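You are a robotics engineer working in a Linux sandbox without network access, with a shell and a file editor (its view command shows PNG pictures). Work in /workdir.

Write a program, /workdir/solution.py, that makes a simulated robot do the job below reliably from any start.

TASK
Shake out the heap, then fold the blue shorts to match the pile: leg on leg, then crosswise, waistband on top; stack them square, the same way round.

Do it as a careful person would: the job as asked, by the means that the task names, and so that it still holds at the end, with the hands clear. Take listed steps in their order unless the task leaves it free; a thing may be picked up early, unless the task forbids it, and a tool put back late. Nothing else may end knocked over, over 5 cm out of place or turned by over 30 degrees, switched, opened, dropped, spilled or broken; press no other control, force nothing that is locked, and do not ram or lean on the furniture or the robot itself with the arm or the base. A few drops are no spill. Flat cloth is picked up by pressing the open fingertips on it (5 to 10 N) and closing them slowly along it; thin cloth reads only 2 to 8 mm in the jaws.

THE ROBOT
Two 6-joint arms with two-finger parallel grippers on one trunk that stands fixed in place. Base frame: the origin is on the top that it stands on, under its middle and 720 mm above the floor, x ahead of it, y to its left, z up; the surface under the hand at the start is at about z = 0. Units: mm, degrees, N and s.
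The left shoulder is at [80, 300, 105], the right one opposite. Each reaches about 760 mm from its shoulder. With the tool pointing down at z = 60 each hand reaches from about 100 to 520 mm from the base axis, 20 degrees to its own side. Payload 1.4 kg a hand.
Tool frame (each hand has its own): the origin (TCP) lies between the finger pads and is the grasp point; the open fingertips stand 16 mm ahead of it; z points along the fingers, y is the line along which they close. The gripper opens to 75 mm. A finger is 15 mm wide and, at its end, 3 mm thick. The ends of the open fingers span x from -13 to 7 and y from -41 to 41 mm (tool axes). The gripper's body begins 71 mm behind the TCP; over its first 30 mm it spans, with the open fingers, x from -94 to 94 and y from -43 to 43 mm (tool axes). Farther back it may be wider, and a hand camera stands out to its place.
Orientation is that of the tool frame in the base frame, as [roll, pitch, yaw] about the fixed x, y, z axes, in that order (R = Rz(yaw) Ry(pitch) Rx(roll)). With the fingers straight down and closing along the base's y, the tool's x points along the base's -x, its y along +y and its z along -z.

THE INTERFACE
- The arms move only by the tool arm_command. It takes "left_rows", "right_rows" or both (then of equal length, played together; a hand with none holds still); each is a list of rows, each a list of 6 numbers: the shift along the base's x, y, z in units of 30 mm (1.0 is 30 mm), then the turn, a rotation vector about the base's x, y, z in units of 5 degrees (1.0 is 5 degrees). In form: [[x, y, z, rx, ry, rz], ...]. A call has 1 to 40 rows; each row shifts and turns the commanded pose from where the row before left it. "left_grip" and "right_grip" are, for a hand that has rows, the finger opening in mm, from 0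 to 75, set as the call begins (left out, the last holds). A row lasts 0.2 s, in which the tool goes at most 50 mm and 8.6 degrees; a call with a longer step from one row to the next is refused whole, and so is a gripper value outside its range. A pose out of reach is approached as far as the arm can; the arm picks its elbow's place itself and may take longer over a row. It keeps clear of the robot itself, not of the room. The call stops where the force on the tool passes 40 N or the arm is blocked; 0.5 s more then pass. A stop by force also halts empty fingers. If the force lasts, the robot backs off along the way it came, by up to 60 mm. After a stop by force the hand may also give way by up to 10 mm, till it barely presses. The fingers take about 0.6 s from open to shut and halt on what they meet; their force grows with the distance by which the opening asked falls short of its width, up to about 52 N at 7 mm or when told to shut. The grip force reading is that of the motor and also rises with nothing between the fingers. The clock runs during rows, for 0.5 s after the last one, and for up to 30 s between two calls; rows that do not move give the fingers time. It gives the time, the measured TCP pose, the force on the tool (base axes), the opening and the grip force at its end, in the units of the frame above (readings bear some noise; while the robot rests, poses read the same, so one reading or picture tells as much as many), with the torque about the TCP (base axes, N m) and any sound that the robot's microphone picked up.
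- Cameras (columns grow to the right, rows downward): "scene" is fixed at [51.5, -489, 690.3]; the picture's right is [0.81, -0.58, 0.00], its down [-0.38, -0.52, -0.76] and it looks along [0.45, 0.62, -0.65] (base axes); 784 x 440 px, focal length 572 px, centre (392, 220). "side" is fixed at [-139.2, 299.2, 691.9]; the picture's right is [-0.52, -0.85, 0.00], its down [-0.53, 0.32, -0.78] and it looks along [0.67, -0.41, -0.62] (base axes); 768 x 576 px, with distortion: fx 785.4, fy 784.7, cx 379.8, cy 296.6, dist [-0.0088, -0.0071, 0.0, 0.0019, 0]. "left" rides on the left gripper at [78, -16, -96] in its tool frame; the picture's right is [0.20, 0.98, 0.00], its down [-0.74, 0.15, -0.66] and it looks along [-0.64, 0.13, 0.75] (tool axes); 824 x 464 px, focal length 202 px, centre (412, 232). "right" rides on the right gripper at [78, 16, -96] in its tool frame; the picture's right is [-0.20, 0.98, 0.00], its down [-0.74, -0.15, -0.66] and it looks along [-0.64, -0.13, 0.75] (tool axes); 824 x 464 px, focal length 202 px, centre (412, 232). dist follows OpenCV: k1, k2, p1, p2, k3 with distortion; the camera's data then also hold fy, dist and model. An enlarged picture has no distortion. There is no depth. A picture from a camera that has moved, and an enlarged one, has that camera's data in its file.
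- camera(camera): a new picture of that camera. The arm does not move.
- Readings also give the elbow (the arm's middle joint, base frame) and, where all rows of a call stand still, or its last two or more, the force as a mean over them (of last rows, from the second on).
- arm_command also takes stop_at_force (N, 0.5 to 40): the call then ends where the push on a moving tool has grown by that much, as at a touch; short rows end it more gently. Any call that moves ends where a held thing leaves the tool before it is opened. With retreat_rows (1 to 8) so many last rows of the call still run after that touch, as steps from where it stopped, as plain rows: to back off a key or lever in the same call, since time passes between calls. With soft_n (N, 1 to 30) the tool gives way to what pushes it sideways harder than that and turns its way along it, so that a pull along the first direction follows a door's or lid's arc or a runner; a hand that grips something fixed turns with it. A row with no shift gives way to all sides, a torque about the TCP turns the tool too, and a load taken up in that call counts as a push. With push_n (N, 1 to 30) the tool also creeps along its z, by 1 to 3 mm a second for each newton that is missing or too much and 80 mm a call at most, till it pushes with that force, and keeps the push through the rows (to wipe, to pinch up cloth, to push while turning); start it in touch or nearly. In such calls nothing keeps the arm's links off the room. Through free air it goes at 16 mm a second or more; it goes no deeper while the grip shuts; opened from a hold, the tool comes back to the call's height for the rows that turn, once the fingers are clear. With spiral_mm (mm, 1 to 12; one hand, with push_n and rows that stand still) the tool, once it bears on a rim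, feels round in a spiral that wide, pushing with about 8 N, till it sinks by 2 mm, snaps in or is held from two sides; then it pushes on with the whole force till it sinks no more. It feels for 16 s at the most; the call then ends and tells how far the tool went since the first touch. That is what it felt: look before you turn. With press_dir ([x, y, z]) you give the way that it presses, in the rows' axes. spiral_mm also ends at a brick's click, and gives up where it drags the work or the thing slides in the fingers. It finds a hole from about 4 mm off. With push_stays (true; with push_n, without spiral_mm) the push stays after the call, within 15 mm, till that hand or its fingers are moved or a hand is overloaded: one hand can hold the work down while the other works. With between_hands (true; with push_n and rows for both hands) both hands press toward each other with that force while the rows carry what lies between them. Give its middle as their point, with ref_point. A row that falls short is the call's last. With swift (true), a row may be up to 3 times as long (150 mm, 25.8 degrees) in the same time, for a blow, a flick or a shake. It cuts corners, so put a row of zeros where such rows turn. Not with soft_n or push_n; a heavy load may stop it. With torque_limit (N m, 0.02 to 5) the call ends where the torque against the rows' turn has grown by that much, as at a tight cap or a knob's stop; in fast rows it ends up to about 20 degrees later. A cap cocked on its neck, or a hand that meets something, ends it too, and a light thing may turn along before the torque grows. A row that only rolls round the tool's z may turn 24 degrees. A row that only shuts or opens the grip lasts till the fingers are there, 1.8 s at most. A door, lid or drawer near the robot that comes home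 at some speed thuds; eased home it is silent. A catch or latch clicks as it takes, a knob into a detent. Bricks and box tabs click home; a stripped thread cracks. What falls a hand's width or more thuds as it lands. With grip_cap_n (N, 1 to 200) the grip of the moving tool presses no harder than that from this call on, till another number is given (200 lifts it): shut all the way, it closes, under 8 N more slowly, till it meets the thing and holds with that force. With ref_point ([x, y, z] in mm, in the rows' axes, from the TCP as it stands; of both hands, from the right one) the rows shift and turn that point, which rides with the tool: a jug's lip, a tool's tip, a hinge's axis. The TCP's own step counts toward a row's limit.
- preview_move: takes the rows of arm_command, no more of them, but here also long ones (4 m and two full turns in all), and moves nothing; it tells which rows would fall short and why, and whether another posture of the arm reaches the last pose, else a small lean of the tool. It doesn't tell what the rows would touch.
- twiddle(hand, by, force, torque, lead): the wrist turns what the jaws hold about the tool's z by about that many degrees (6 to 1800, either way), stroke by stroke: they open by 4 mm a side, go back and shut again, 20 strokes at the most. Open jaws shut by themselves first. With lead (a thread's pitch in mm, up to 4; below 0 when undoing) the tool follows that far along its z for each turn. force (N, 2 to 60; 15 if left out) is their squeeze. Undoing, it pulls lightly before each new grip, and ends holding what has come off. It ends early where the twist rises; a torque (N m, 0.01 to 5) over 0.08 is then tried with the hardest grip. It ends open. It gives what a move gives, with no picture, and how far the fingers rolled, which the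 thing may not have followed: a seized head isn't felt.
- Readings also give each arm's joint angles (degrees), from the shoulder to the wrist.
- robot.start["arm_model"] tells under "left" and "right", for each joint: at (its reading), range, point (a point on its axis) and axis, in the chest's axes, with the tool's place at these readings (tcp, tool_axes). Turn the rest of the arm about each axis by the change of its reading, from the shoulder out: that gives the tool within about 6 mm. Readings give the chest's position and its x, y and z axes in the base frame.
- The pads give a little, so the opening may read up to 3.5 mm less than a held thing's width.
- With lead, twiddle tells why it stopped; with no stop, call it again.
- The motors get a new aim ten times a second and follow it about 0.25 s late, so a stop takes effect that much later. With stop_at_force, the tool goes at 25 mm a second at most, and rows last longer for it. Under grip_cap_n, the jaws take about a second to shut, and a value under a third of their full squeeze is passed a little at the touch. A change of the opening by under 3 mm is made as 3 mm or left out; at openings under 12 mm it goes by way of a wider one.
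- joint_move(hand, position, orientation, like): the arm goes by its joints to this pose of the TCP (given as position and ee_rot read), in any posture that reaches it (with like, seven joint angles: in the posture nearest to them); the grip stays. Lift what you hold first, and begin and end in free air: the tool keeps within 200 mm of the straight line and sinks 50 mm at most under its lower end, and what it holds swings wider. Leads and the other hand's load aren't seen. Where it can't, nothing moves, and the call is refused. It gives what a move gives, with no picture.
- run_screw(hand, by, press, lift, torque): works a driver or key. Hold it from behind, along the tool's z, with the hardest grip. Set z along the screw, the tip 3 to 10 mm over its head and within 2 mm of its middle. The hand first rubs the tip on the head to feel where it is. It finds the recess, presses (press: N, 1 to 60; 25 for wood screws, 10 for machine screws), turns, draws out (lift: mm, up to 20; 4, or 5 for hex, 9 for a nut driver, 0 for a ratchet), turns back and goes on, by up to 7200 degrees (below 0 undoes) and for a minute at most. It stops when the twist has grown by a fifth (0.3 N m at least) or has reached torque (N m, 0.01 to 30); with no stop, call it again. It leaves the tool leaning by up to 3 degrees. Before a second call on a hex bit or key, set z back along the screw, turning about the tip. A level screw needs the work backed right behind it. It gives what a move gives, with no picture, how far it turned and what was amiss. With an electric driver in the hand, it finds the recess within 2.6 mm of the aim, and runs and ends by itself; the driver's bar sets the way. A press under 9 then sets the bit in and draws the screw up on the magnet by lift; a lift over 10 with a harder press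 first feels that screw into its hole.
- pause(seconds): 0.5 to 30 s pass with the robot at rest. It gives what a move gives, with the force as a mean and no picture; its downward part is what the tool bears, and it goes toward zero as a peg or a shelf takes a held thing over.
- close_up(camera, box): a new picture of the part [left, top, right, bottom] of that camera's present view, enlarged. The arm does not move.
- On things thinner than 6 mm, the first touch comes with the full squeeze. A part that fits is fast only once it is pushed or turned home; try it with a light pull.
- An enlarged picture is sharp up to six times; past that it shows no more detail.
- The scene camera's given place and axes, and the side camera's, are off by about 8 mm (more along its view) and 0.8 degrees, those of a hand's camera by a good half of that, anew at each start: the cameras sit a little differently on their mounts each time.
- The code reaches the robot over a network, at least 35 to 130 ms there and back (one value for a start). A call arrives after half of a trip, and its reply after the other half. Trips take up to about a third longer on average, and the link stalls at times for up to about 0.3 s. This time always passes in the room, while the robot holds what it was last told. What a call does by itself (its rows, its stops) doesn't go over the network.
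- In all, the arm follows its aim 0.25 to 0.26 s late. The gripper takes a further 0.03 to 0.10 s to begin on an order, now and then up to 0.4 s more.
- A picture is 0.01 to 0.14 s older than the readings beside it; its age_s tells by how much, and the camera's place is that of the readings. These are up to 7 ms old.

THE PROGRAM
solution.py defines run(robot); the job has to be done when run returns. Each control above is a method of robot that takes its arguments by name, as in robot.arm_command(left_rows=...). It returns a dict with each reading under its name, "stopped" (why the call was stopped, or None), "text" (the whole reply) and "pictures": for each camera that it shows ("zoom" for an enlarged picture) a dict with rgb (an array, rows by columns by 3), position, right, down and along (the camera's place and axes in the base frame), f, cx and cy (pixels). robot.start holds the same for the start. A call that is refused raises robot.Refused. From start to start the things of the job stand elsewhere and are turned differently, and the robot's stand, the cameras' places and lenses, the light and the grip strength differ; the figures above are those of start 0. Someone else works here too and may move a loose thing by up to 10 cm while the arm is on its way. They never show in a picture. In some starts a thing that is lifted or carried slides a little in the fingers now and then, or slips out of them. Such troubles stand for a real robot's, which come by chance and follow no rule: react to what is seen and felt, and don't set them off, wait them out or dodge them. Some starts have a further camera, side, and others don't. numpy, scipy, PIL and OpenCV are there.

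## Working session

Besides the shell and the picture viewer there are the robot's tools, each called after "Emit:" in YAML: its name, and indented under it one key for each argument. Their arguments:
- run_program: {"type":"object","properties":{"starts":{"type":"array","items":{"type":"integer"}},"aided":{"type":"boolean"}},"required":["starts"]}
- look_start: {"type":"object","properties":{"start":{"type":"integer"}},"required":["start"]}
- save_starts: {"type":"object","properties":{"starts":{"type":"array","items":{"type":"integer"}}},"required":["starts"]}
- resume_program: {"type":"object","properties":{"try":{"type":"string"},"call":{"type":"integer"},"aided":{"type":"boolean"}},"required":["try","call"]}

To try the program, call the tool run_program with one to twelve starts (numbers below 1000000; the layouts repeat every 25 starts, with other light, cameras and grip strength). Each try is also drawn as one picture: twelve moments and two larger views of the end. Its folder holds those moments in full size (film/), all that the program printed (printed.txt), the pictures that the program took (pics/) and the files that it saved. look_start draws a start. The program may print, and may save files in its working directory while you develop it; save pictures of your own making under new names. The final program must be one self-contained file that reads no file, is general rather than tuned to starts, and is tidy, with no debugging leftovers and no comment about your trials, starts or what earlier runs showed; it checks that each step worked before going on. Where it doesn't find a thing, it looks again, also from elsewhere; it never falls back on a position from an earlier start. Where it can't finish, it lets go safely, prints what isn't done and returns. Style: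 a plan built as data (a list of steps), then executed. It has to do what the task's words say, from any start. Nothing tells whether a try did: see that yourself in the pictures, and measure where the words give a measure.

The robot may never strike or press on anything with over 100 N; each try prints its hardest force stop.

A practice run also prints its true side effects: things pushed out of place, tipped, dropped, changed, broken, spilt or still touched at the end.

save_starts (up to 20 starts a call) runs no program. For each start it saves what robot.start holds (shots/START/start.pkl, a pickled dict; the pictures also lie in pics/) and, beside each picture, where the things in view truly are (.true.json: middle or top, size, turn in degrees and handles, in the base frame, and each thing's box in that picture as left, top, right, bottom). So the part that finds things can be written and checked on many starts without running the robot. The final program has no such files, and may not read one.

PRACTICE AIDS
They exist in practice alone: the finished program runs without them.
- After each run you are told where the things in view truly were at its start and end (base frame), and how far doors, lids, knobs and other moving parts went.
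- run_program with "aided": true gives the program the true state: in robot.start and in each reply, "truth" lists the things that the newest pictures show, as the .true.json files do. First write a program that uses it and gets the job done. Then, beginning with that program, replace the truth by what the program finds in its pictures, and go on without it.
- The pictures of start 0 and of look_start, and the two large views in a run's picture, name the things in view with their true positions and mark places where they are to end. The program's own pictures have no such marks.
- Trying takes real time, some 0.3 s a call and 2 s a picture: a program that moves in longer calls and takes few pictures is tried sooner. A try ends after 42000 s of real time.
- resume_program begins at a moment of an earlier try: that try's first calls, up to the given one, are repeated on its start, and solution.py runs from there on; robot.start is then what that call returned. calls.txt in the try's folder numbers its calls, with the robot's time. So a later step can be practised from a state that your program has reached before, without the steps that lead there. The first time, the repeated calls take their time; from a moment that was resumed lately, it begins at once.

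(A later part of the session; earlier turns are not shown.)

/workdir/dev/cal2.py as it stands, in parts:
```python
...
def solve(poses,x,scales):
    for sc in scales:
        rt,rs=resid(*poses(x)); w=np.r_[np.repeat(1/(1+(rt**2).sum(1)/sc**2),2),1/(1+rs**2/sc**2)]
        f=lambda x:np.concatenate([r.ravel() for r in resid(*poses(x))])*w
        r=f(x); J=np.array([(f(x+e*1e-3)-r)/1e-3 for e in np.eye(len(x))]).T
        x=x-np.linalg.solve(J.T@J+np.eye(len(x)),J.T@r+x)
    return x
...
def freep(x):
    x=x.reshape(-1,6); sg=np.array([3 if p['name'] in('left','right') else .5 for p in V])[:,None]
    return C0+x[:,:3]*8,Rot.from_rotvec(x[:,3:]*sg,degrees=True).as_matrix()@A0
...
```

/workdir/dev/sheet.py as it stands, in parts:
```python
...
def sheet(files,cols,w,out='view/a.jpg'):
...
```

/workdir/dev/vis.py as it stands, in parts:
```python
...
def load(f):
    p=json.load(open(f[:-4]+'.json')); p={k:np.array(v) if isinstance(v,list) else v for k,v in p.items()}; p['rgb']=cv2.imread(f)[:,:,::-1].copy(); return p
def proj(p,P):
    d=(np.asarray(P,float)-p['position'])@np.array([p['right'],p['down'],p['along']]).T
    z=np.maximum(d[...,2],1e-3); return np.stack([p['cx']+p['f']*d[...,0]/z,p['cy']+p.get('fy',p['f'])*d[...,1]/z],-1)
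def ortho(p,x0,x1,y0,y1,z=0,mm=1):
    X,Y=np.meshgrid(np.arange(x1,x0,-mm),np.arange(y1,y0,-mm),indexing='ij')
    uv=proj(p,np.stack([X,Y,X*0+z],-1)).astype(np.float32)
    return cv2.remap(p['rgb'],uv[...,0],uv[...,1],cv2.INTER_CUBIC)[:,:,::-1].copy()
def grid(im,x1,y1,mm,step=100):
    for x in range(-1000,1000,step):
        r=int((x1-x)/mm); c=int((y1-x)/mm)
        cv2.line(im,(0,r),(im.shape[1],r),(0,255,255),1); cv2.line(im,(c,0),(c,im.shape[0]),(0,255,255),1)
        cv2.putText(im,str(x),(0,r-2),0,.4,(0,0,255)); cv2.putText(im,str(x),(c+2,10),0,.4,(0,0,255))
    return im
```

```bash
cd /workdir && cat dev/vis.py dev/sheet.py dev/cal1.py dev/cal2.py
```

```text
import json,cv2,numpy as np,glob,pickle
def load(f):
    p=json.load(open(f[:-4]+'.json')); p={k:np.array(v) if isinstance(v,list) else v for k,v in p.items()}; p['rgb']=cv2.imread(f)[:,:,::-1].copy(); return p
def proj(p,P):
    d=(np.asarray(P,float)-p['position'])@np.array([p['right'],p['down'],p['along']]).T
    z=np.maximum(d[...,2],1e-3); return np.stack([p['cx']+p['f']*d[...,0]/z,p['cy']+p.get('fy',p['f'])*d[...,1]/z],-1)
def ortho(p,x0,x1,y0,y1,z=0,mm=1):
    X,Y=np.meshgrid(np.arange(x1,x0,-mm),np.arange(y1,y0,-mm),indexing='ij')
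    uv=proj(p,np.stack([X,Y,X*0+z],-1)).astype(np.float32)
    return cv2.remap(p['rgb'],uv[...,0],uv[...,1],cv2.INTER_CUBIC)[:,:,::-1].copy()
def grid(im,x1,y1,mm,step=100):
    for x in range(-1000,1000,step):
        r=int((x1-x)/mm); c=int((y1-x)/mm)
        cv2.line(im,(0,r),(im.shape[1],r),(0,255,255),1); cv2.line(im,(c,0),(c,im.shape[0]),(0,255,255),1)
        cv2.putText(im,str(x),(0,r-2),0,.4,(0,0,255)); cv2.putText(im,str(x),(c+2,10),0,.4,(0,0,255))
    return im
import sys,glob,cv2,numpy as np,os
def sheet(files,cols,w,out='view/a.jpg'):
    ims=[]
    for f in files:
        im=cv2.imread(f) if isinstance(f,str) else f
        h=int(w*.6) if len({(cv2.imread(g) if isinstance(g,str) else g).shape for g in files[:6]})>1 else int(w*im.shape[0]/im.shape[1]) if not ims else ims[0].shape[0]
        s=min(w/im.shape[1],h/im.shape[0]); r=cv2.resize(im,None,fx=s,fy=s,interpolation=cv2.INTER_AREA)[:h,:w]; c=np.zeros((h,w,3),np.uint8); c[:r.shape[0],:r.shape[1]]=r
        if isinstance(f,str): cv2.putText(c,(f.split('/')[1].split('_')[-1][5:]+' ' if f.startswith('runs') else '')+os.path.basename(f)[:-4],(3,15),0,.5,(0,0,255),2)
        ims.append(c)
    while len(ims)%cols: ims.append(ims[0]*0)
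    cv2.imwrite(out,np.vstack([np.hstack(ims[i:i+cols]) for i in range(0,len(ims),cols)]))
if __name__=='__main__': sheet(sys.argv[3:],int(sys.argv[1]),int(sys.argv[2]))
import sys,time; sys.path.insert(0,'dev')
from vis import *; from kin import *
from scipy.optimize import least_squares
np.set_printoptions(suppress=True,precision=1,linewidth=200)
def rays(p,uv):
    d=np.c_[(uv[:,0]-p['cx'])/p['f'],(uv[:,1]-p['cy'])/p.get('fy',p['f']),np.ones(len(uv))]; return d/np.linalg.norm(d,axis=1)[:,None]
def free(p,hand):
    m=np.full(p['rgb'].shape[:2],255,np.uint8)
    if hand: cv2.fillPoly(m,[np.array([[345,180],[480,180],[625,300],[560,464],[265,464],[200,300]])],0)
    return m
sift=cv2.SIFT_create(1500,contrastThreshold=.02,edgeThreshold=12)
def feats(p,hand,P):
    uv=proj(p,P).astype(np.float32); g=np.log(p['rgb'].astype(np.float32)@np.float32([.5,.3,.2])+20)
    g=cv2.GaussianBlur(g,(0,0),.7)
    o=cv2.remap(g,uv[...,0],uv[...,1],cv2.INTER_LINEAR,borderMode=cv2.BORDER_REPLICATE); m=cv2.remap(free(p,hand),uv[...,0],uv[...,1],cv2.INTER_NEAREST)
    o=o-cv2.GaussianBlur(o,(0,0),12); o/=np.sqrt(cv2.GaussianBlur(o*o,(0,0),12))+.02
    o=np.clip(128+60*o,0,255).astype(np.uint8)
    k=sift.detect(o,cv2.erode(m,np.ones((15,15))))
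    k=list({(round(a.pt[0]),round(a.pt[1])):a for a in k}.values())
    for a in k: a.angle=0
    k,d=sift.compute(o,k)
    if not k: return None
    xy=np.float32([a.pt for a in k]); px=cv2.remap(uv,xy[None,:,0],xy[None,:,1],cv2.INTER_LINEAR)[0]
    return xy,np.sqrt(d/d.sum(1)[:,None]),rays(p,px),o
def match(a,b,gate):
    if a is None or b is None: return np.zeros((0,3)),np.zeros((0,3))
    D=2-2*a[1]@b[1].T; D[np.linalg.norm(a[0][:,None]-b[0][None],axis=2)>gate]=.9
    j=D.argmin(1); s=np.partition(D,1,axis=1); ok=(D.argmin(0)[j]==np.arange(len(j)))&(s[:,0]<.6*s[:,1])&(s[:,0]<.2)
    return a[2][ok],b[2][j[ok]]
run=sys.argv[1]
fs=sorted(glob.glob(run+'/pics/*.png')); fs=[f for f in fs if 'zoom' not in f and int(f.split('/')[-1][:3])<=25]
X,Y=np.meshgrid(np.arange(-300,800,2.),np.arange(-900,600,2.),indexing='ij'); G=np.stack([X,Y,X*0],-1)
az,el=np.meshgrid(np.radians(np.arange(-180,180,.22)),np.radians(np.arange(-55,45,.22))); S=np.stack([np.cos(az)*np.cos(el),np.sin(az)*np.cos(el),np.sin(el)],-1)*1e6
V=[]
for f in fs:
    p=load(f); p['name']=f.split('_')[-1][:-4]; hand=p['name'] in('left','right'); p['T']=feats(p,hand,G); p['S']=feats(p,hand,S); p['A']=np.array([p['right'],p['down'],p['along']]).T; p['f_']=f.split('/')[-1]; V.append(p)
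M={'T':[], 'S':[]}
for i in range(len(V)):
    for j in range(i):
        for k,g in (('T',45),('S',110)):
            a,b=match(V[i][k],V[j][k],g)
            if len(a)>5: M[k].append((np.full(len(a),i),np.full(len(a),j),a,b))
M={k:[np.concatenate(x) for x in zip(*v)] for k,v in M.items()}
for p in V: p.pop('T'); p.pop('S'); p.pop('rgb')
pickle.dump((V,M),open(run+'/matches.pkl','wb'))
print({k:len(v[0]) for k,v in M.items()})
import sys,time; sys.path.insert(0,'dev')
from vis import *; from kin import *
np.set_printoptions(suppress=True,precision=1,linewidth=200)
run=sys.argv[1]; V,M=pickle.load(open(run+'/matches.pkl','rb'))
def mount(h):
    s=1 if h=='left' else -1; A=Rot.from_matrix(np.array([[.2*s,.98,0],[-.74,.15*s,-.66],[-.64,.13*s,.75]]).T).as_matrix(); return np.array([78,-16*s,-96.]),A
def resid(C,A):
    i,j,a,b=M['T']; a=np.einsum('nij,nj->ni',A[i],a); b=np.einsum('nij,nj->ni',A[j],b)
    ta=-C[i,2]/a[:,2]; tb=-C[j,2]/b[:,2]; rt=(C[i]+a*ta[:,None]-C[j]-b*tb[:,None])[:,:2]/(np.hypot(ta,tb)*.003)[:,None]
    i,j,a,b=M['S']; a=np.einsum('nij,nj->ni',A[i],a); b=np.einsum('nij,nj->ni',A[j],b); t=C[i]-C[j]+1e-3
    n=np.cross(t,a); rs=(n*b).sum(1)/(np.linalg.norm(n,axis=1)+np.linalg.norm(np.cross(t,b),axis=1)+20)*2/.002
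    return rt,rs
def solve(poses,x,scales):
    for sc in scales:
        rt,rs=resid(*poses(x)); w=np.r_[np.repeat(1/(1+(rt**2).sum(1)/sc**2),2),1/(1+rs**2/sc**2)]
        f=lambda x:np.concatenate([r.ravel() for r in resid(*poses(x))])*w
        r=f(x); J=np.array([(f(x+e*1e-3)-r)/1e-3 for e in np.eye(len(x))]).T
        x=x-np.linalg.solve(J.T@J+np.eye(len(x)),J.T@r+x)
    return x
C0=np.array([p['position'] for p in V]); A0=np.array([p['A'] for p in V])
def freep(x):
    x=x.reshape(-1,6); sg=np.array([3 if p['name'] in('left','right') else .5 for p in V])[:,None]
    return C0+x[:,:3]*8,Rot.from_rotvec(x[:,3:]*sg,degrees=True).as_matrix()@A0
def report(C,A):
    rt,rs=resid(C,A); rt=np.linalg.norm(rt,axis=1)
    for n,p in enumerate(V):
        mt=(M['T'][0]==n)|(M['T'][1]==n); ms=(M['S'][0]==n)|(M['S'][1]==n); ex=''
        if p['name'] in('left','right'):
            c,B=mount(p['name']); k=Kin(p['name']); R0=A0[n]@B.T; R=A[n]@B.T; q0=k.ik(C0[n]-R0@c,R0); q=k.ik(C[n]-R@c,R)
            ex=f'dtcp {C[n]-R@c-C0[n]+R0@c} q {q0.round()} dq {q-q0}'
        print(p['f_'][:-4],(rt[mt]<1.5).sum(),mt.sum(),(abs(rs[ms])<1.5).sum(),ms.sum(),C[n]-C0[n],Rot.from_matrix(A[n]@A0[n].T).as_rotvec(degrees=True),ex)
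    print('inl',(rt<1).sum(),(abs(rs)<1).sum())
if __name__=='__main__':
    x=solve(freep,np.zeros(6*len(V)),[40,30,20,15,10,7,5,3,3,2,2,2,1.5,1.5]); report(*freep(x))
```

View /workdir/start0/pics/000_scene.png

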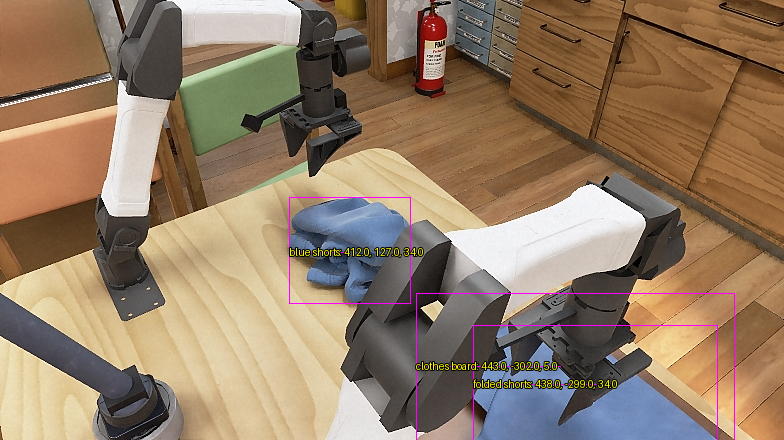

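View /workdir/start0/pics/000_side.png

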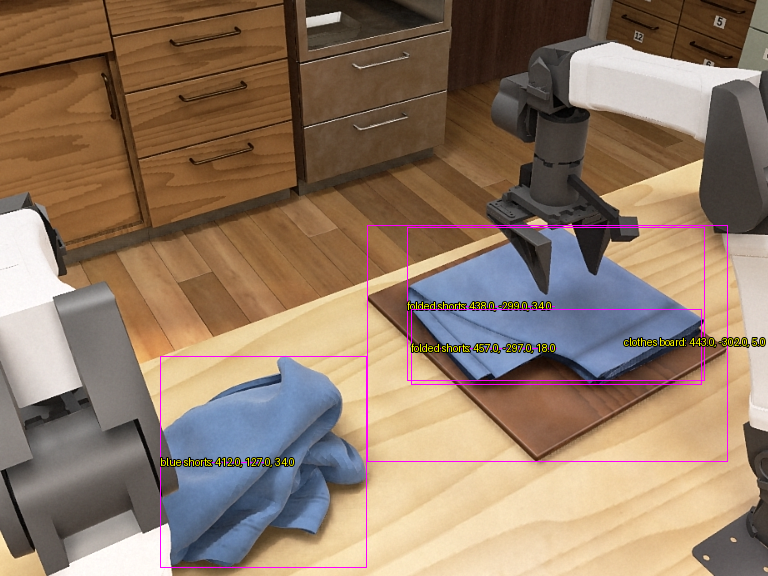

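```bash
cd /workdir && ls shots/0 shots/0/pics runs/005_start25 runs/005_start25/pics runs/006_start25 runs/006_start25/pics; cat shots/0/pics/*scene*.true.json; ls runs/006_start25/film
```

```text
runs/005_start25:
calls.txt
film
film.png
log.pkl
log.txt
matches.pkl
pics
printed.txt
solution.py

runs/005_start25/pics:
000_left.json
000_left.png
000_right.json
000_right.png
000_scene.json
000_scene.png
000_side.json
000_side.png
002_left.json
002_left.png
003_right.json
003_right.png
006_left.json
006_left.png
007_right.json
007_right.png
009_left.json
009_left.png
010_right.json
010_right.png
013_left.json
013_left.png
014_right.json
014_right.png
016_left.json
016_left.png
017_right.json
017_right.png
019_left.json
019_left.png
020_right.json
020_right.png
021_zoom.json
021_zoom.png
022_zoom.json
022_zoom.png
023_scene.json
023_scene.png
024_side.json
024_side.png
028_left.json
028_left.png
034_scene.json
034_scene.png
035_side.json
035_side.png
036_left.json
036_left.png
037_right.json
037_right.png

runs/006_start25:
calls.txt
film
film.png
log.pkl
log.txt
pics
printed.txt
solution.py

runs/006_start25/pics:
000_left.json
000_left.png
000_right.json
000_right.png
000_scene.json
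000_scene.png
000_side.json
000_side.png
003_right.json
003_right.png
004_zoom.json
004_zoom.png
012_left.json
012_left.png
017_right.json
017_right.png
018_zoom.json
018_zoom.png
019_scene.json
019_scene.png
021_right.json
021_right.png
022_zoom.json
022_zoom.png
023_scene.json
023_scene.png
029_left.json
029_left.png
030_zoom.json
030_zoom.png
031_right.json
031_right.png
032_zoom.json
032_zoom.png
033_scene.json
033_scene.png

shots/0:
pics
start.pkl

shots/0/pics:
000_left.json
000_left.png
000_left.true.json
000_right.json
000_right.png
000_right.true.json
000_scene.json
000_scene.png
000_scene.true.json
000_side.json
000_side.png
000_side.true.json
{"time_s": 0.0, "things": [{"name": "blue shorts", "centre": [412.0, 127.0, 34.0], "corners": [[357.0, 265.0, 3.0], [337.0, 35.0, 1.0], [488.0, 36.0, 34.0], [478.0, 266.0, 2.0]], "top_z": 115.0, "own_corners": [[454.0, 108.0, 1.0], [472.0, 237.0, 1.0], [370.0, 257.0, 5.0], [314.0, 117.0, 2.0]], "lies_open": 0.18, "neck": [407.0, 205.0, 1.0], "box": [289, 197, 410, 303]}, {"name": "folded shorts", "centre": [438.0, -299.0, 34.0], "size": [317.0, 278.0, 16.0], "yaw": 93.0, "tilt": 0, "foot_top_z": [26.0, 42.0], "box": [473, 325, 717, 440]}, {"name": "folded shorts", "centre": [457.0, -297.0, 18.0], "size": [317.0, 278.0, 16.0], "yaw": 91.0, "tilt": 0, "foot_top_z": [7.0, 28.0]}, {"name": "clothes board", "centre": [443.0, -302.0, 5.0], "size": [330.0, 350.0, 10.0], "yaw": 92.0, "tilt": 0, "foot_top_z": [0.0, 10.0], "box": [416, 293, 734, 440]}]}00_0s.png
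01_5s.png
02_5s.png
03_14s.png
04_21s.png
05_21s.png
06_21s.png
07_23s.png
08_28s.png
09_31s.png
10_31s.png
11_34s.png
```

```bash
cd /workdir && python3 dev/sheet.py 2 824 runs/005_start25/pics/021_zoom.png runs/005_start25/pics/022_zoom.png runs/006_start25/pics/004_zoom.png runs/005_start15/pics/021_zoom.png; cat runs/006_start25/solution.py
```

```text
import sys,os; sys.path.insert(0,'/workdir/dev')
from rig import *
STARTS=[25,33,12,16,20,30,14,15,3,5,9,10]
def run(robot):
    v=STARTS.index(int(os.getcwd().split('start')[-1]))
    r=Rig(robot); sh=r.shorts(); oc=np.array(sh['own_corners'])
    F=dict(mm=110,deg=20,swift=True)
    r.joints({'left':[0,0,75,80,0,0],'right':[0,0,75,80,0,0]},**F)
    r.joints({'left':[26,5,61,82,54,-93],'right':[-26,5,61,82,-54,93]},**F)
    import vis
    def zoom(h,P,half):
        p=r.shot(h); u,w=vis.proj(p,P); u=np.clip(u,half,824-half); w=np.clip(w,half*.563,464-half*.563)
        r.shot(h,[int(u-half),int(w-half*.563),int(u+half),int(w+half*.563)])
    zoom('right',sh['centre'],90)
    c=np.array(sh['centre']); d=unit((c-oc[3])*[1,1,0]); ang=np.degrees(np.arctan2(d[1],d[0]))
    opening=[70,45][v%2]; da=[0,90][v//2%2]; force,cap=[(6,None),(6,7),(3,None)][v//4]
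    log('variant',opening,da,force,cap)
    p=oc[3]+d*(20 if da==0 else 30)
    r.joints({'left':r.kin['left'].ik(*r.auto('left',[p[0],p[1],200])),'right':[-10,-11,80,60,-65,-10]},**F)
    r.pinch({'left':(p,ang+da)},opening,force,cap)
    roll=r.kin['left'].ik(*r.cmd['left'])[5]
    r.carry({'left':[[p[0],p[1],200],[400,200,730]]},{'left':None},{'left':roll},mm=70,swift=True)
    g=r.cmd['left']; dz=np.array([-25,0,-70.])
    r.play({'left':[(g[0]+dz*k,g[1]) for k in [1,1,0,0,1,1,0,0,1,1,0,0]]},swift=True)
    zoom('right',[400,200,380],300); r.shot('scene')
    r.goto({'left':r.auto('left',[470,330,690],[90,0,-90][v%3])},**F)
    zoom('right',[470,330,380],300); r.shot('scene')
    r.carry({'left':[[330,170,300],[190,20,80],[130,-60,40]]},{'left':None},{'left':[90,0,-90][v%3]},mm=60,swift=True)
    r.hold(['left'],2,grip=75)
    r.line({'left':(r.cmd['left'][0]+UP*70,r.cmd['left'][1])})
    r.joints({'left':[25,-22,56,83,25,106],'right':[-26,5,61,82,-54,93]},**F)
    zoom('left',[330,150,0],200); zoom('right',[330,150,0],170); r.shot('scene')
    r.hold(['left'],5); r.hold(['left'],5)[ WARN:0@0.058] global loadsave.cpp:275 findDecoder imread_('runs/005_start15/pics/021_zoom.png'): can't open/read file: check file path/integrity
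Traceback (most recent call last):
  File "/workdir/dev/sheet.py", line 12, in <module>
    if __name__=='__main__': sheet(sys.argv[3:],int(sys.argv[1]),int(sys.argv[2]))
                             ~~~~~^^^^^^^^^^^^^^^^^^^^^^^^^^^^^^^^^^^^^^^^^^^^^^^^
  File "/workdir/dev/sheet.py", line 6, in sheet
    h=int(w*.6) if len({(cv2.imread(g) if isinstance(g,str) else g).shape for g in files[:6]})>1 else int(w*im.shape[0]/im.shape[1]) if not ims else ims[0].shape[0]
                        ^^^^^^^^^^^^^^^^^^^^^^^^^^^^^^^^^^^^^^^^^^^^^^^^^
AttributeError: 'NoneType' object has no attribute 'shape'
```

View /workdir/view/a.jpg

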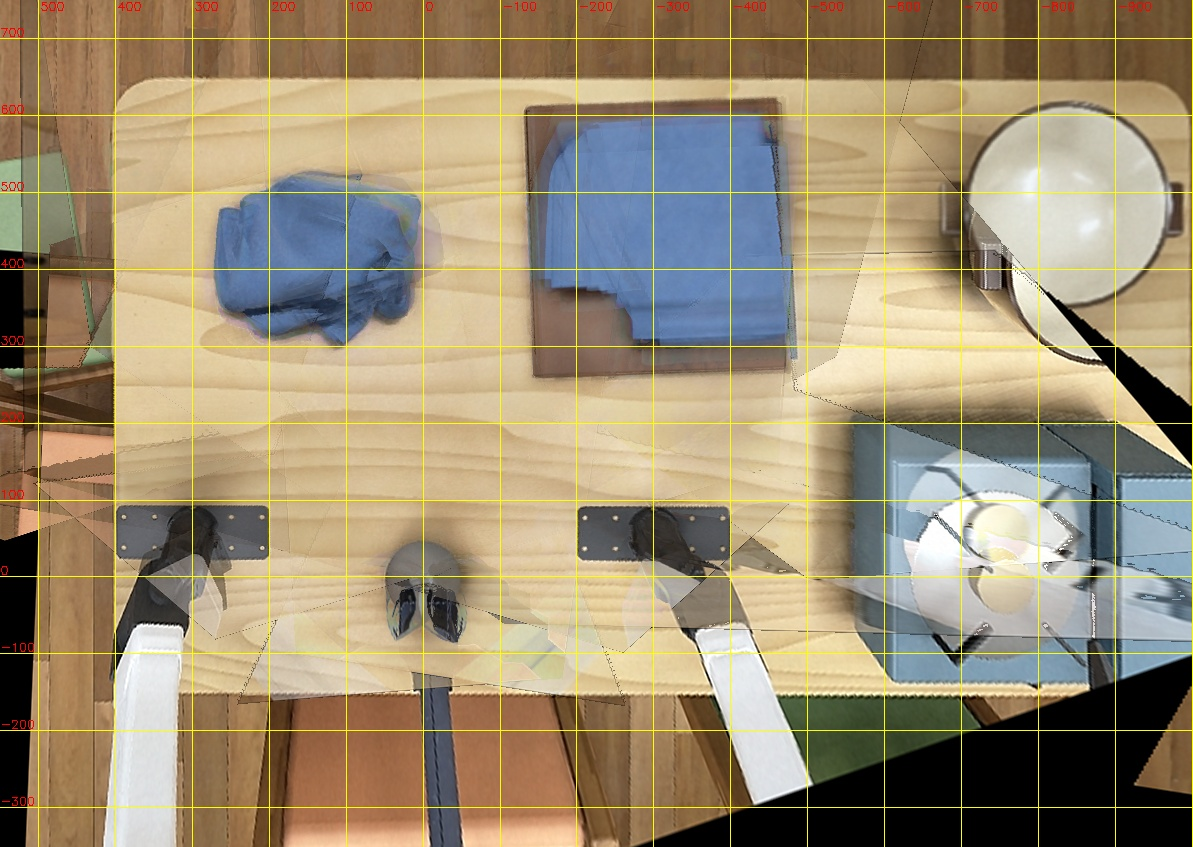

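```bash
cd /workdir && python3 dev/sheet.py 2 824 runs/005_start25/pics/021_zoom.png runs/006_start25/pics/004_zoom.png runs/006_start12/pics/004_zoom.png runs/006_start9/pics/004_zoom.png
```

```text
(no output)
```

View /workdir/view/a.jpg

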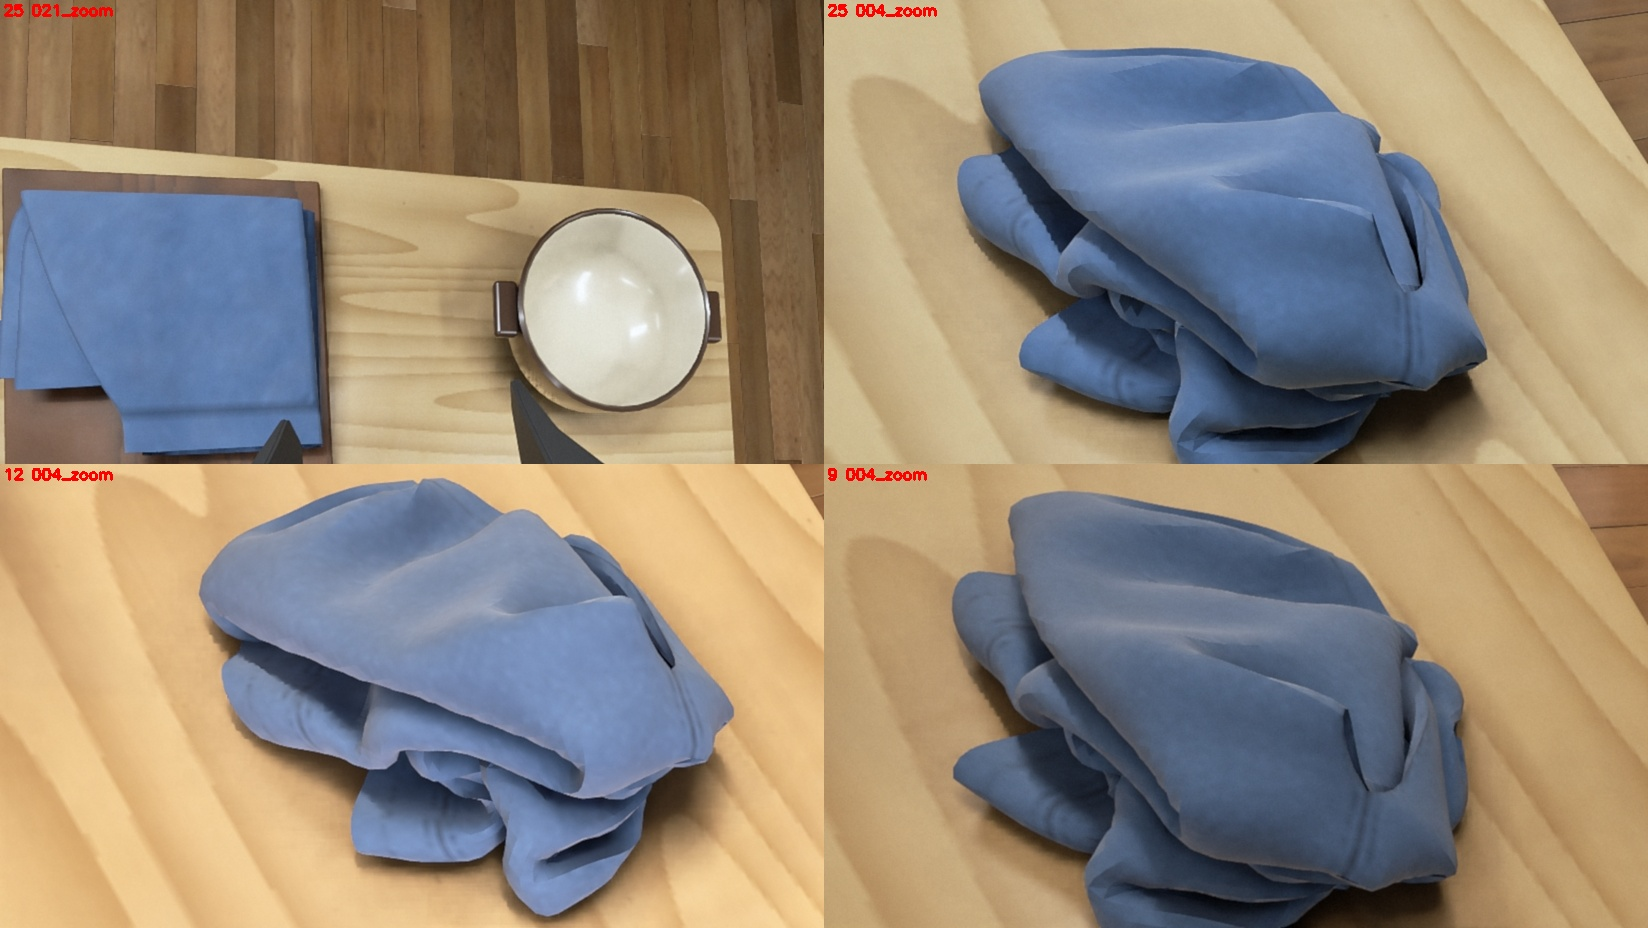

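```bash
cd /workdir && cat > dev/t.py <<'E'
import sys; sys.argv=['','runs/005_start25']; sys.path.insert(0,'dev')
from cal2 import *
from sheet import sheet
x=solve(freep,np.zeros(6*len(V)),[40,30,20,15,10,7,5,3,3,2,2,2,1.5,1.5]); C,A=freep(x)
T=pickle.load(open(run+'/log.pkl','rb'))[0][3]; sh=[t for t in T if t['name']=='blue shorts'][0]; print(sh)
ims=[]
for n,v in enumerate(V):
    p=load(run+'/pics/'+v['f_']); p['position']=C[n]; p['right'],p['down'],p['along']=A[n].T
    u=proj(p,[400,150,0])
    if not(0<u[0]<824 and 0<u[1]<464): continue
    print(v['f_'],C[n])
    im=grid(ortho(p,250,570,-20,320,5,.65),570,320,.65,50)
    for i,c in enumerate(sh['own_corners']+[sh['neck']]): cv2.circle(im,(int((320-c[1])/.65),int((570-c[0])/.65)),4,(0,0,255),-1)
    cv2.putText(im,v['f_'],(30,40),0,.6,(0,0,0),2); ims.append(im)
sheet(ims[:12],4,480)
E
python3 dev/t.py
```

```text
{'name': 'blue shorts', 'centre': [412.0, 127.0, 34.0], 'corners': [[357.0, 265.0, 3.0], [337.0, 35.0, 1.0], [488.0, 36.0, 34.0], [478.0, 266.0, 2.0]], 'top_z': 115.0, 'own_corners': [[454.0, 108.0, 1.0], [472.0, 237.0, 1.0], [370.0, 257.0, 5.0], [314.0, 117.0, 2.0]], 'lies_open': 0.18, 'neck': [407.0, 205.0, 1.0]}
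000_left.png [320.9 278.1 204.6]
000_scene.png [828.6  86.8 794.9]
002_left.png [250.3 280.6 306.9]
006_left.png [186.3 449.6 518.4]
007_right.png [ 186.7 -447.3  541.5]
009_left.png [255.8 447.2 489. ]
010_right.png [ 261.5 -441.4  478.3]
013_left.png [135.3 134.  531.9]
016_left.png [346.8 296.  517.3]
017_right.png [ 366.  -306.2  518. ]
019_left.png [271.4 458.5 451.9]
020_right.png [ 273.7 -506.7  466.7]
023_scene.png [828.6  86.8 794.9]
```

View /workdir/view/a.jpg

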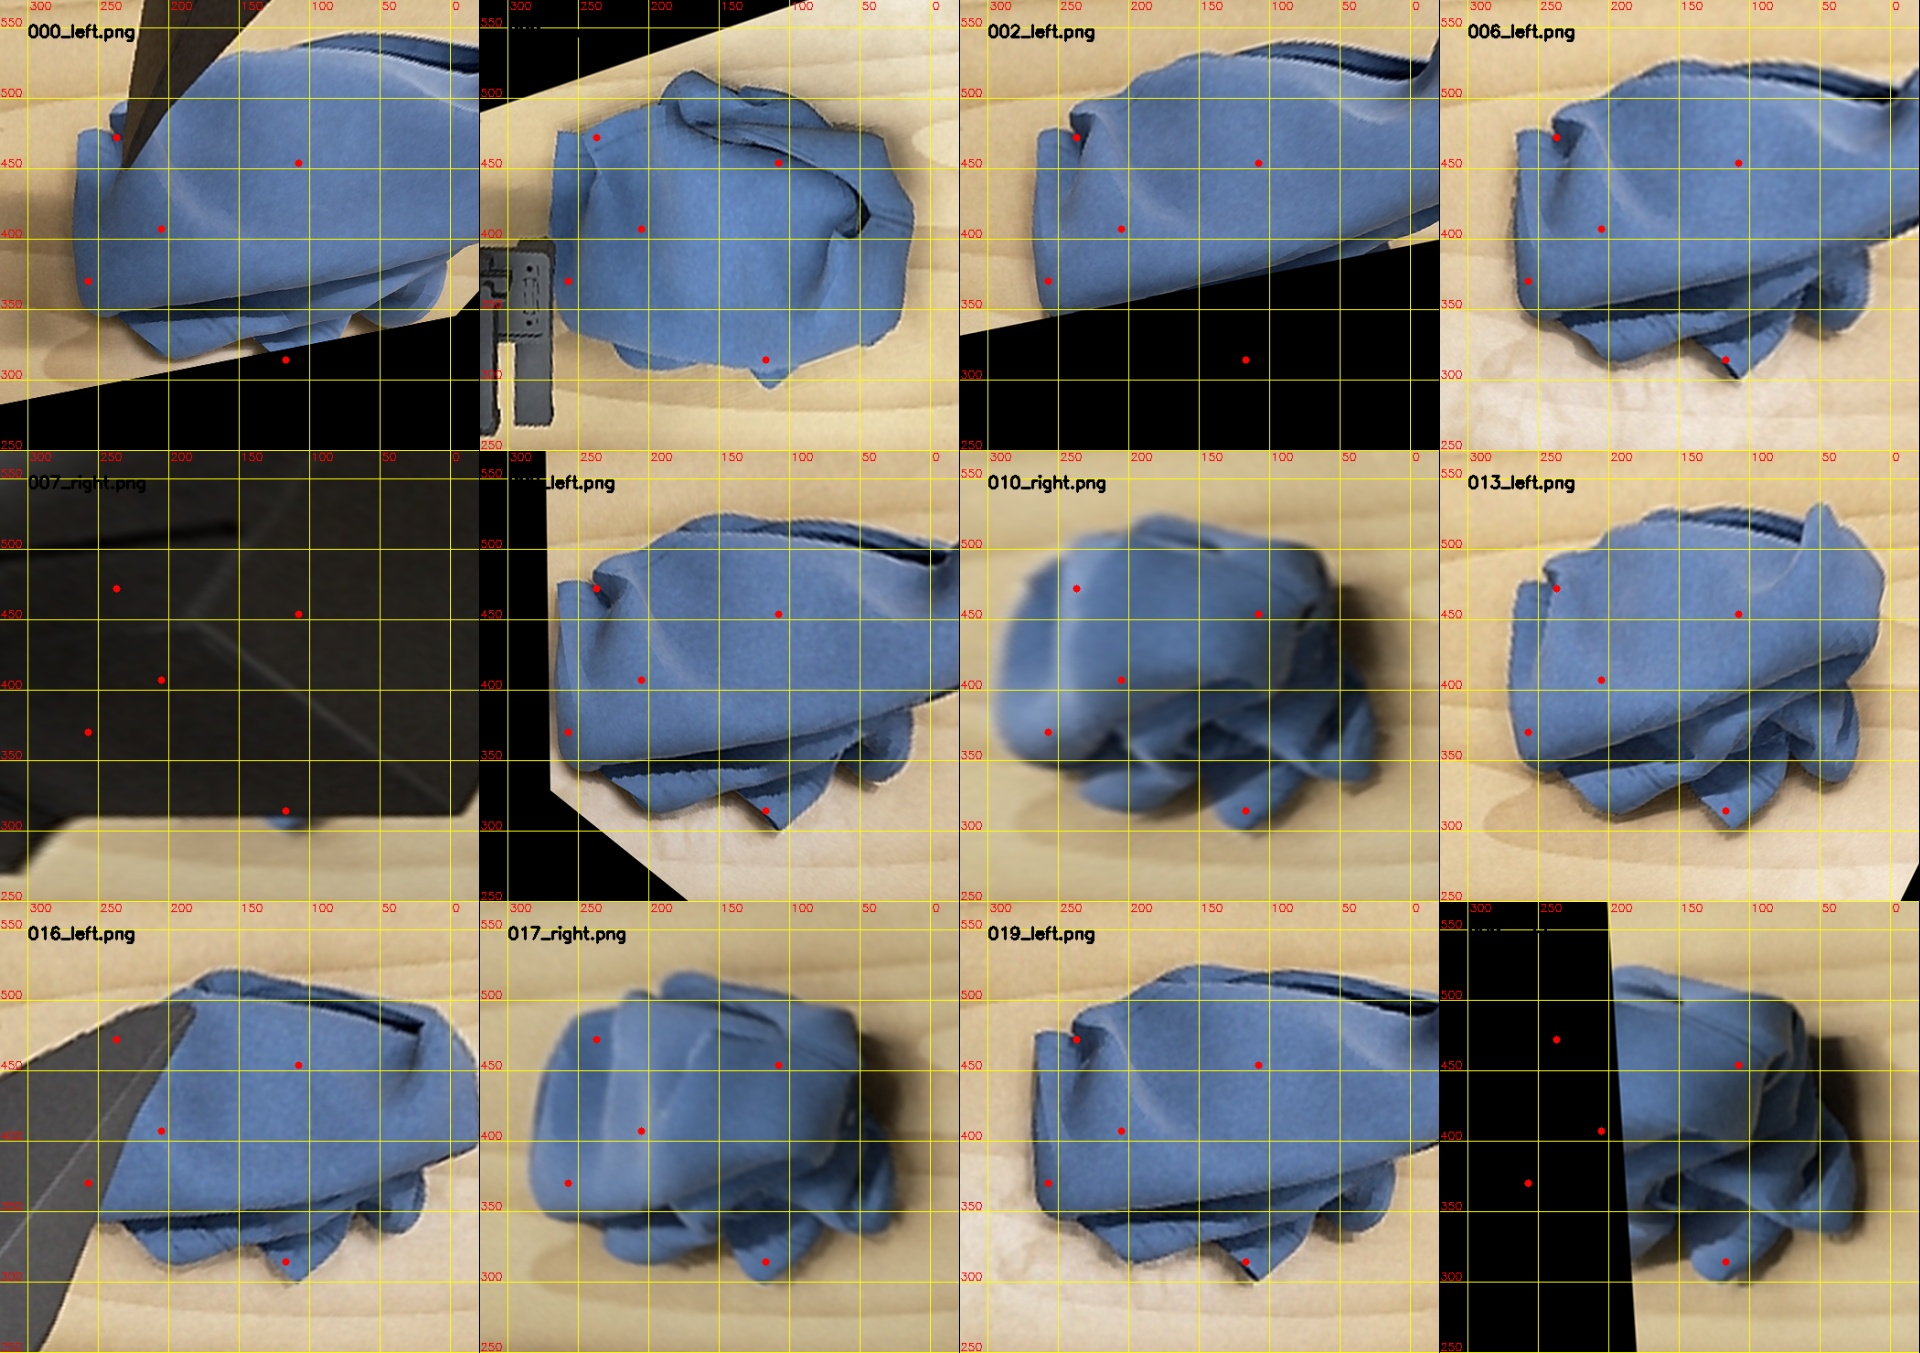

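```bash
cd /workdir && F=""; for s in 12 16 14 15 9 10; do F="$F $(ls runs/006_start$s/pics/*zoom.png | sed -n '2p;3p;5p')"; done; python3 dev/sheet.py 3 560 $F
```

```text
(no output)
```

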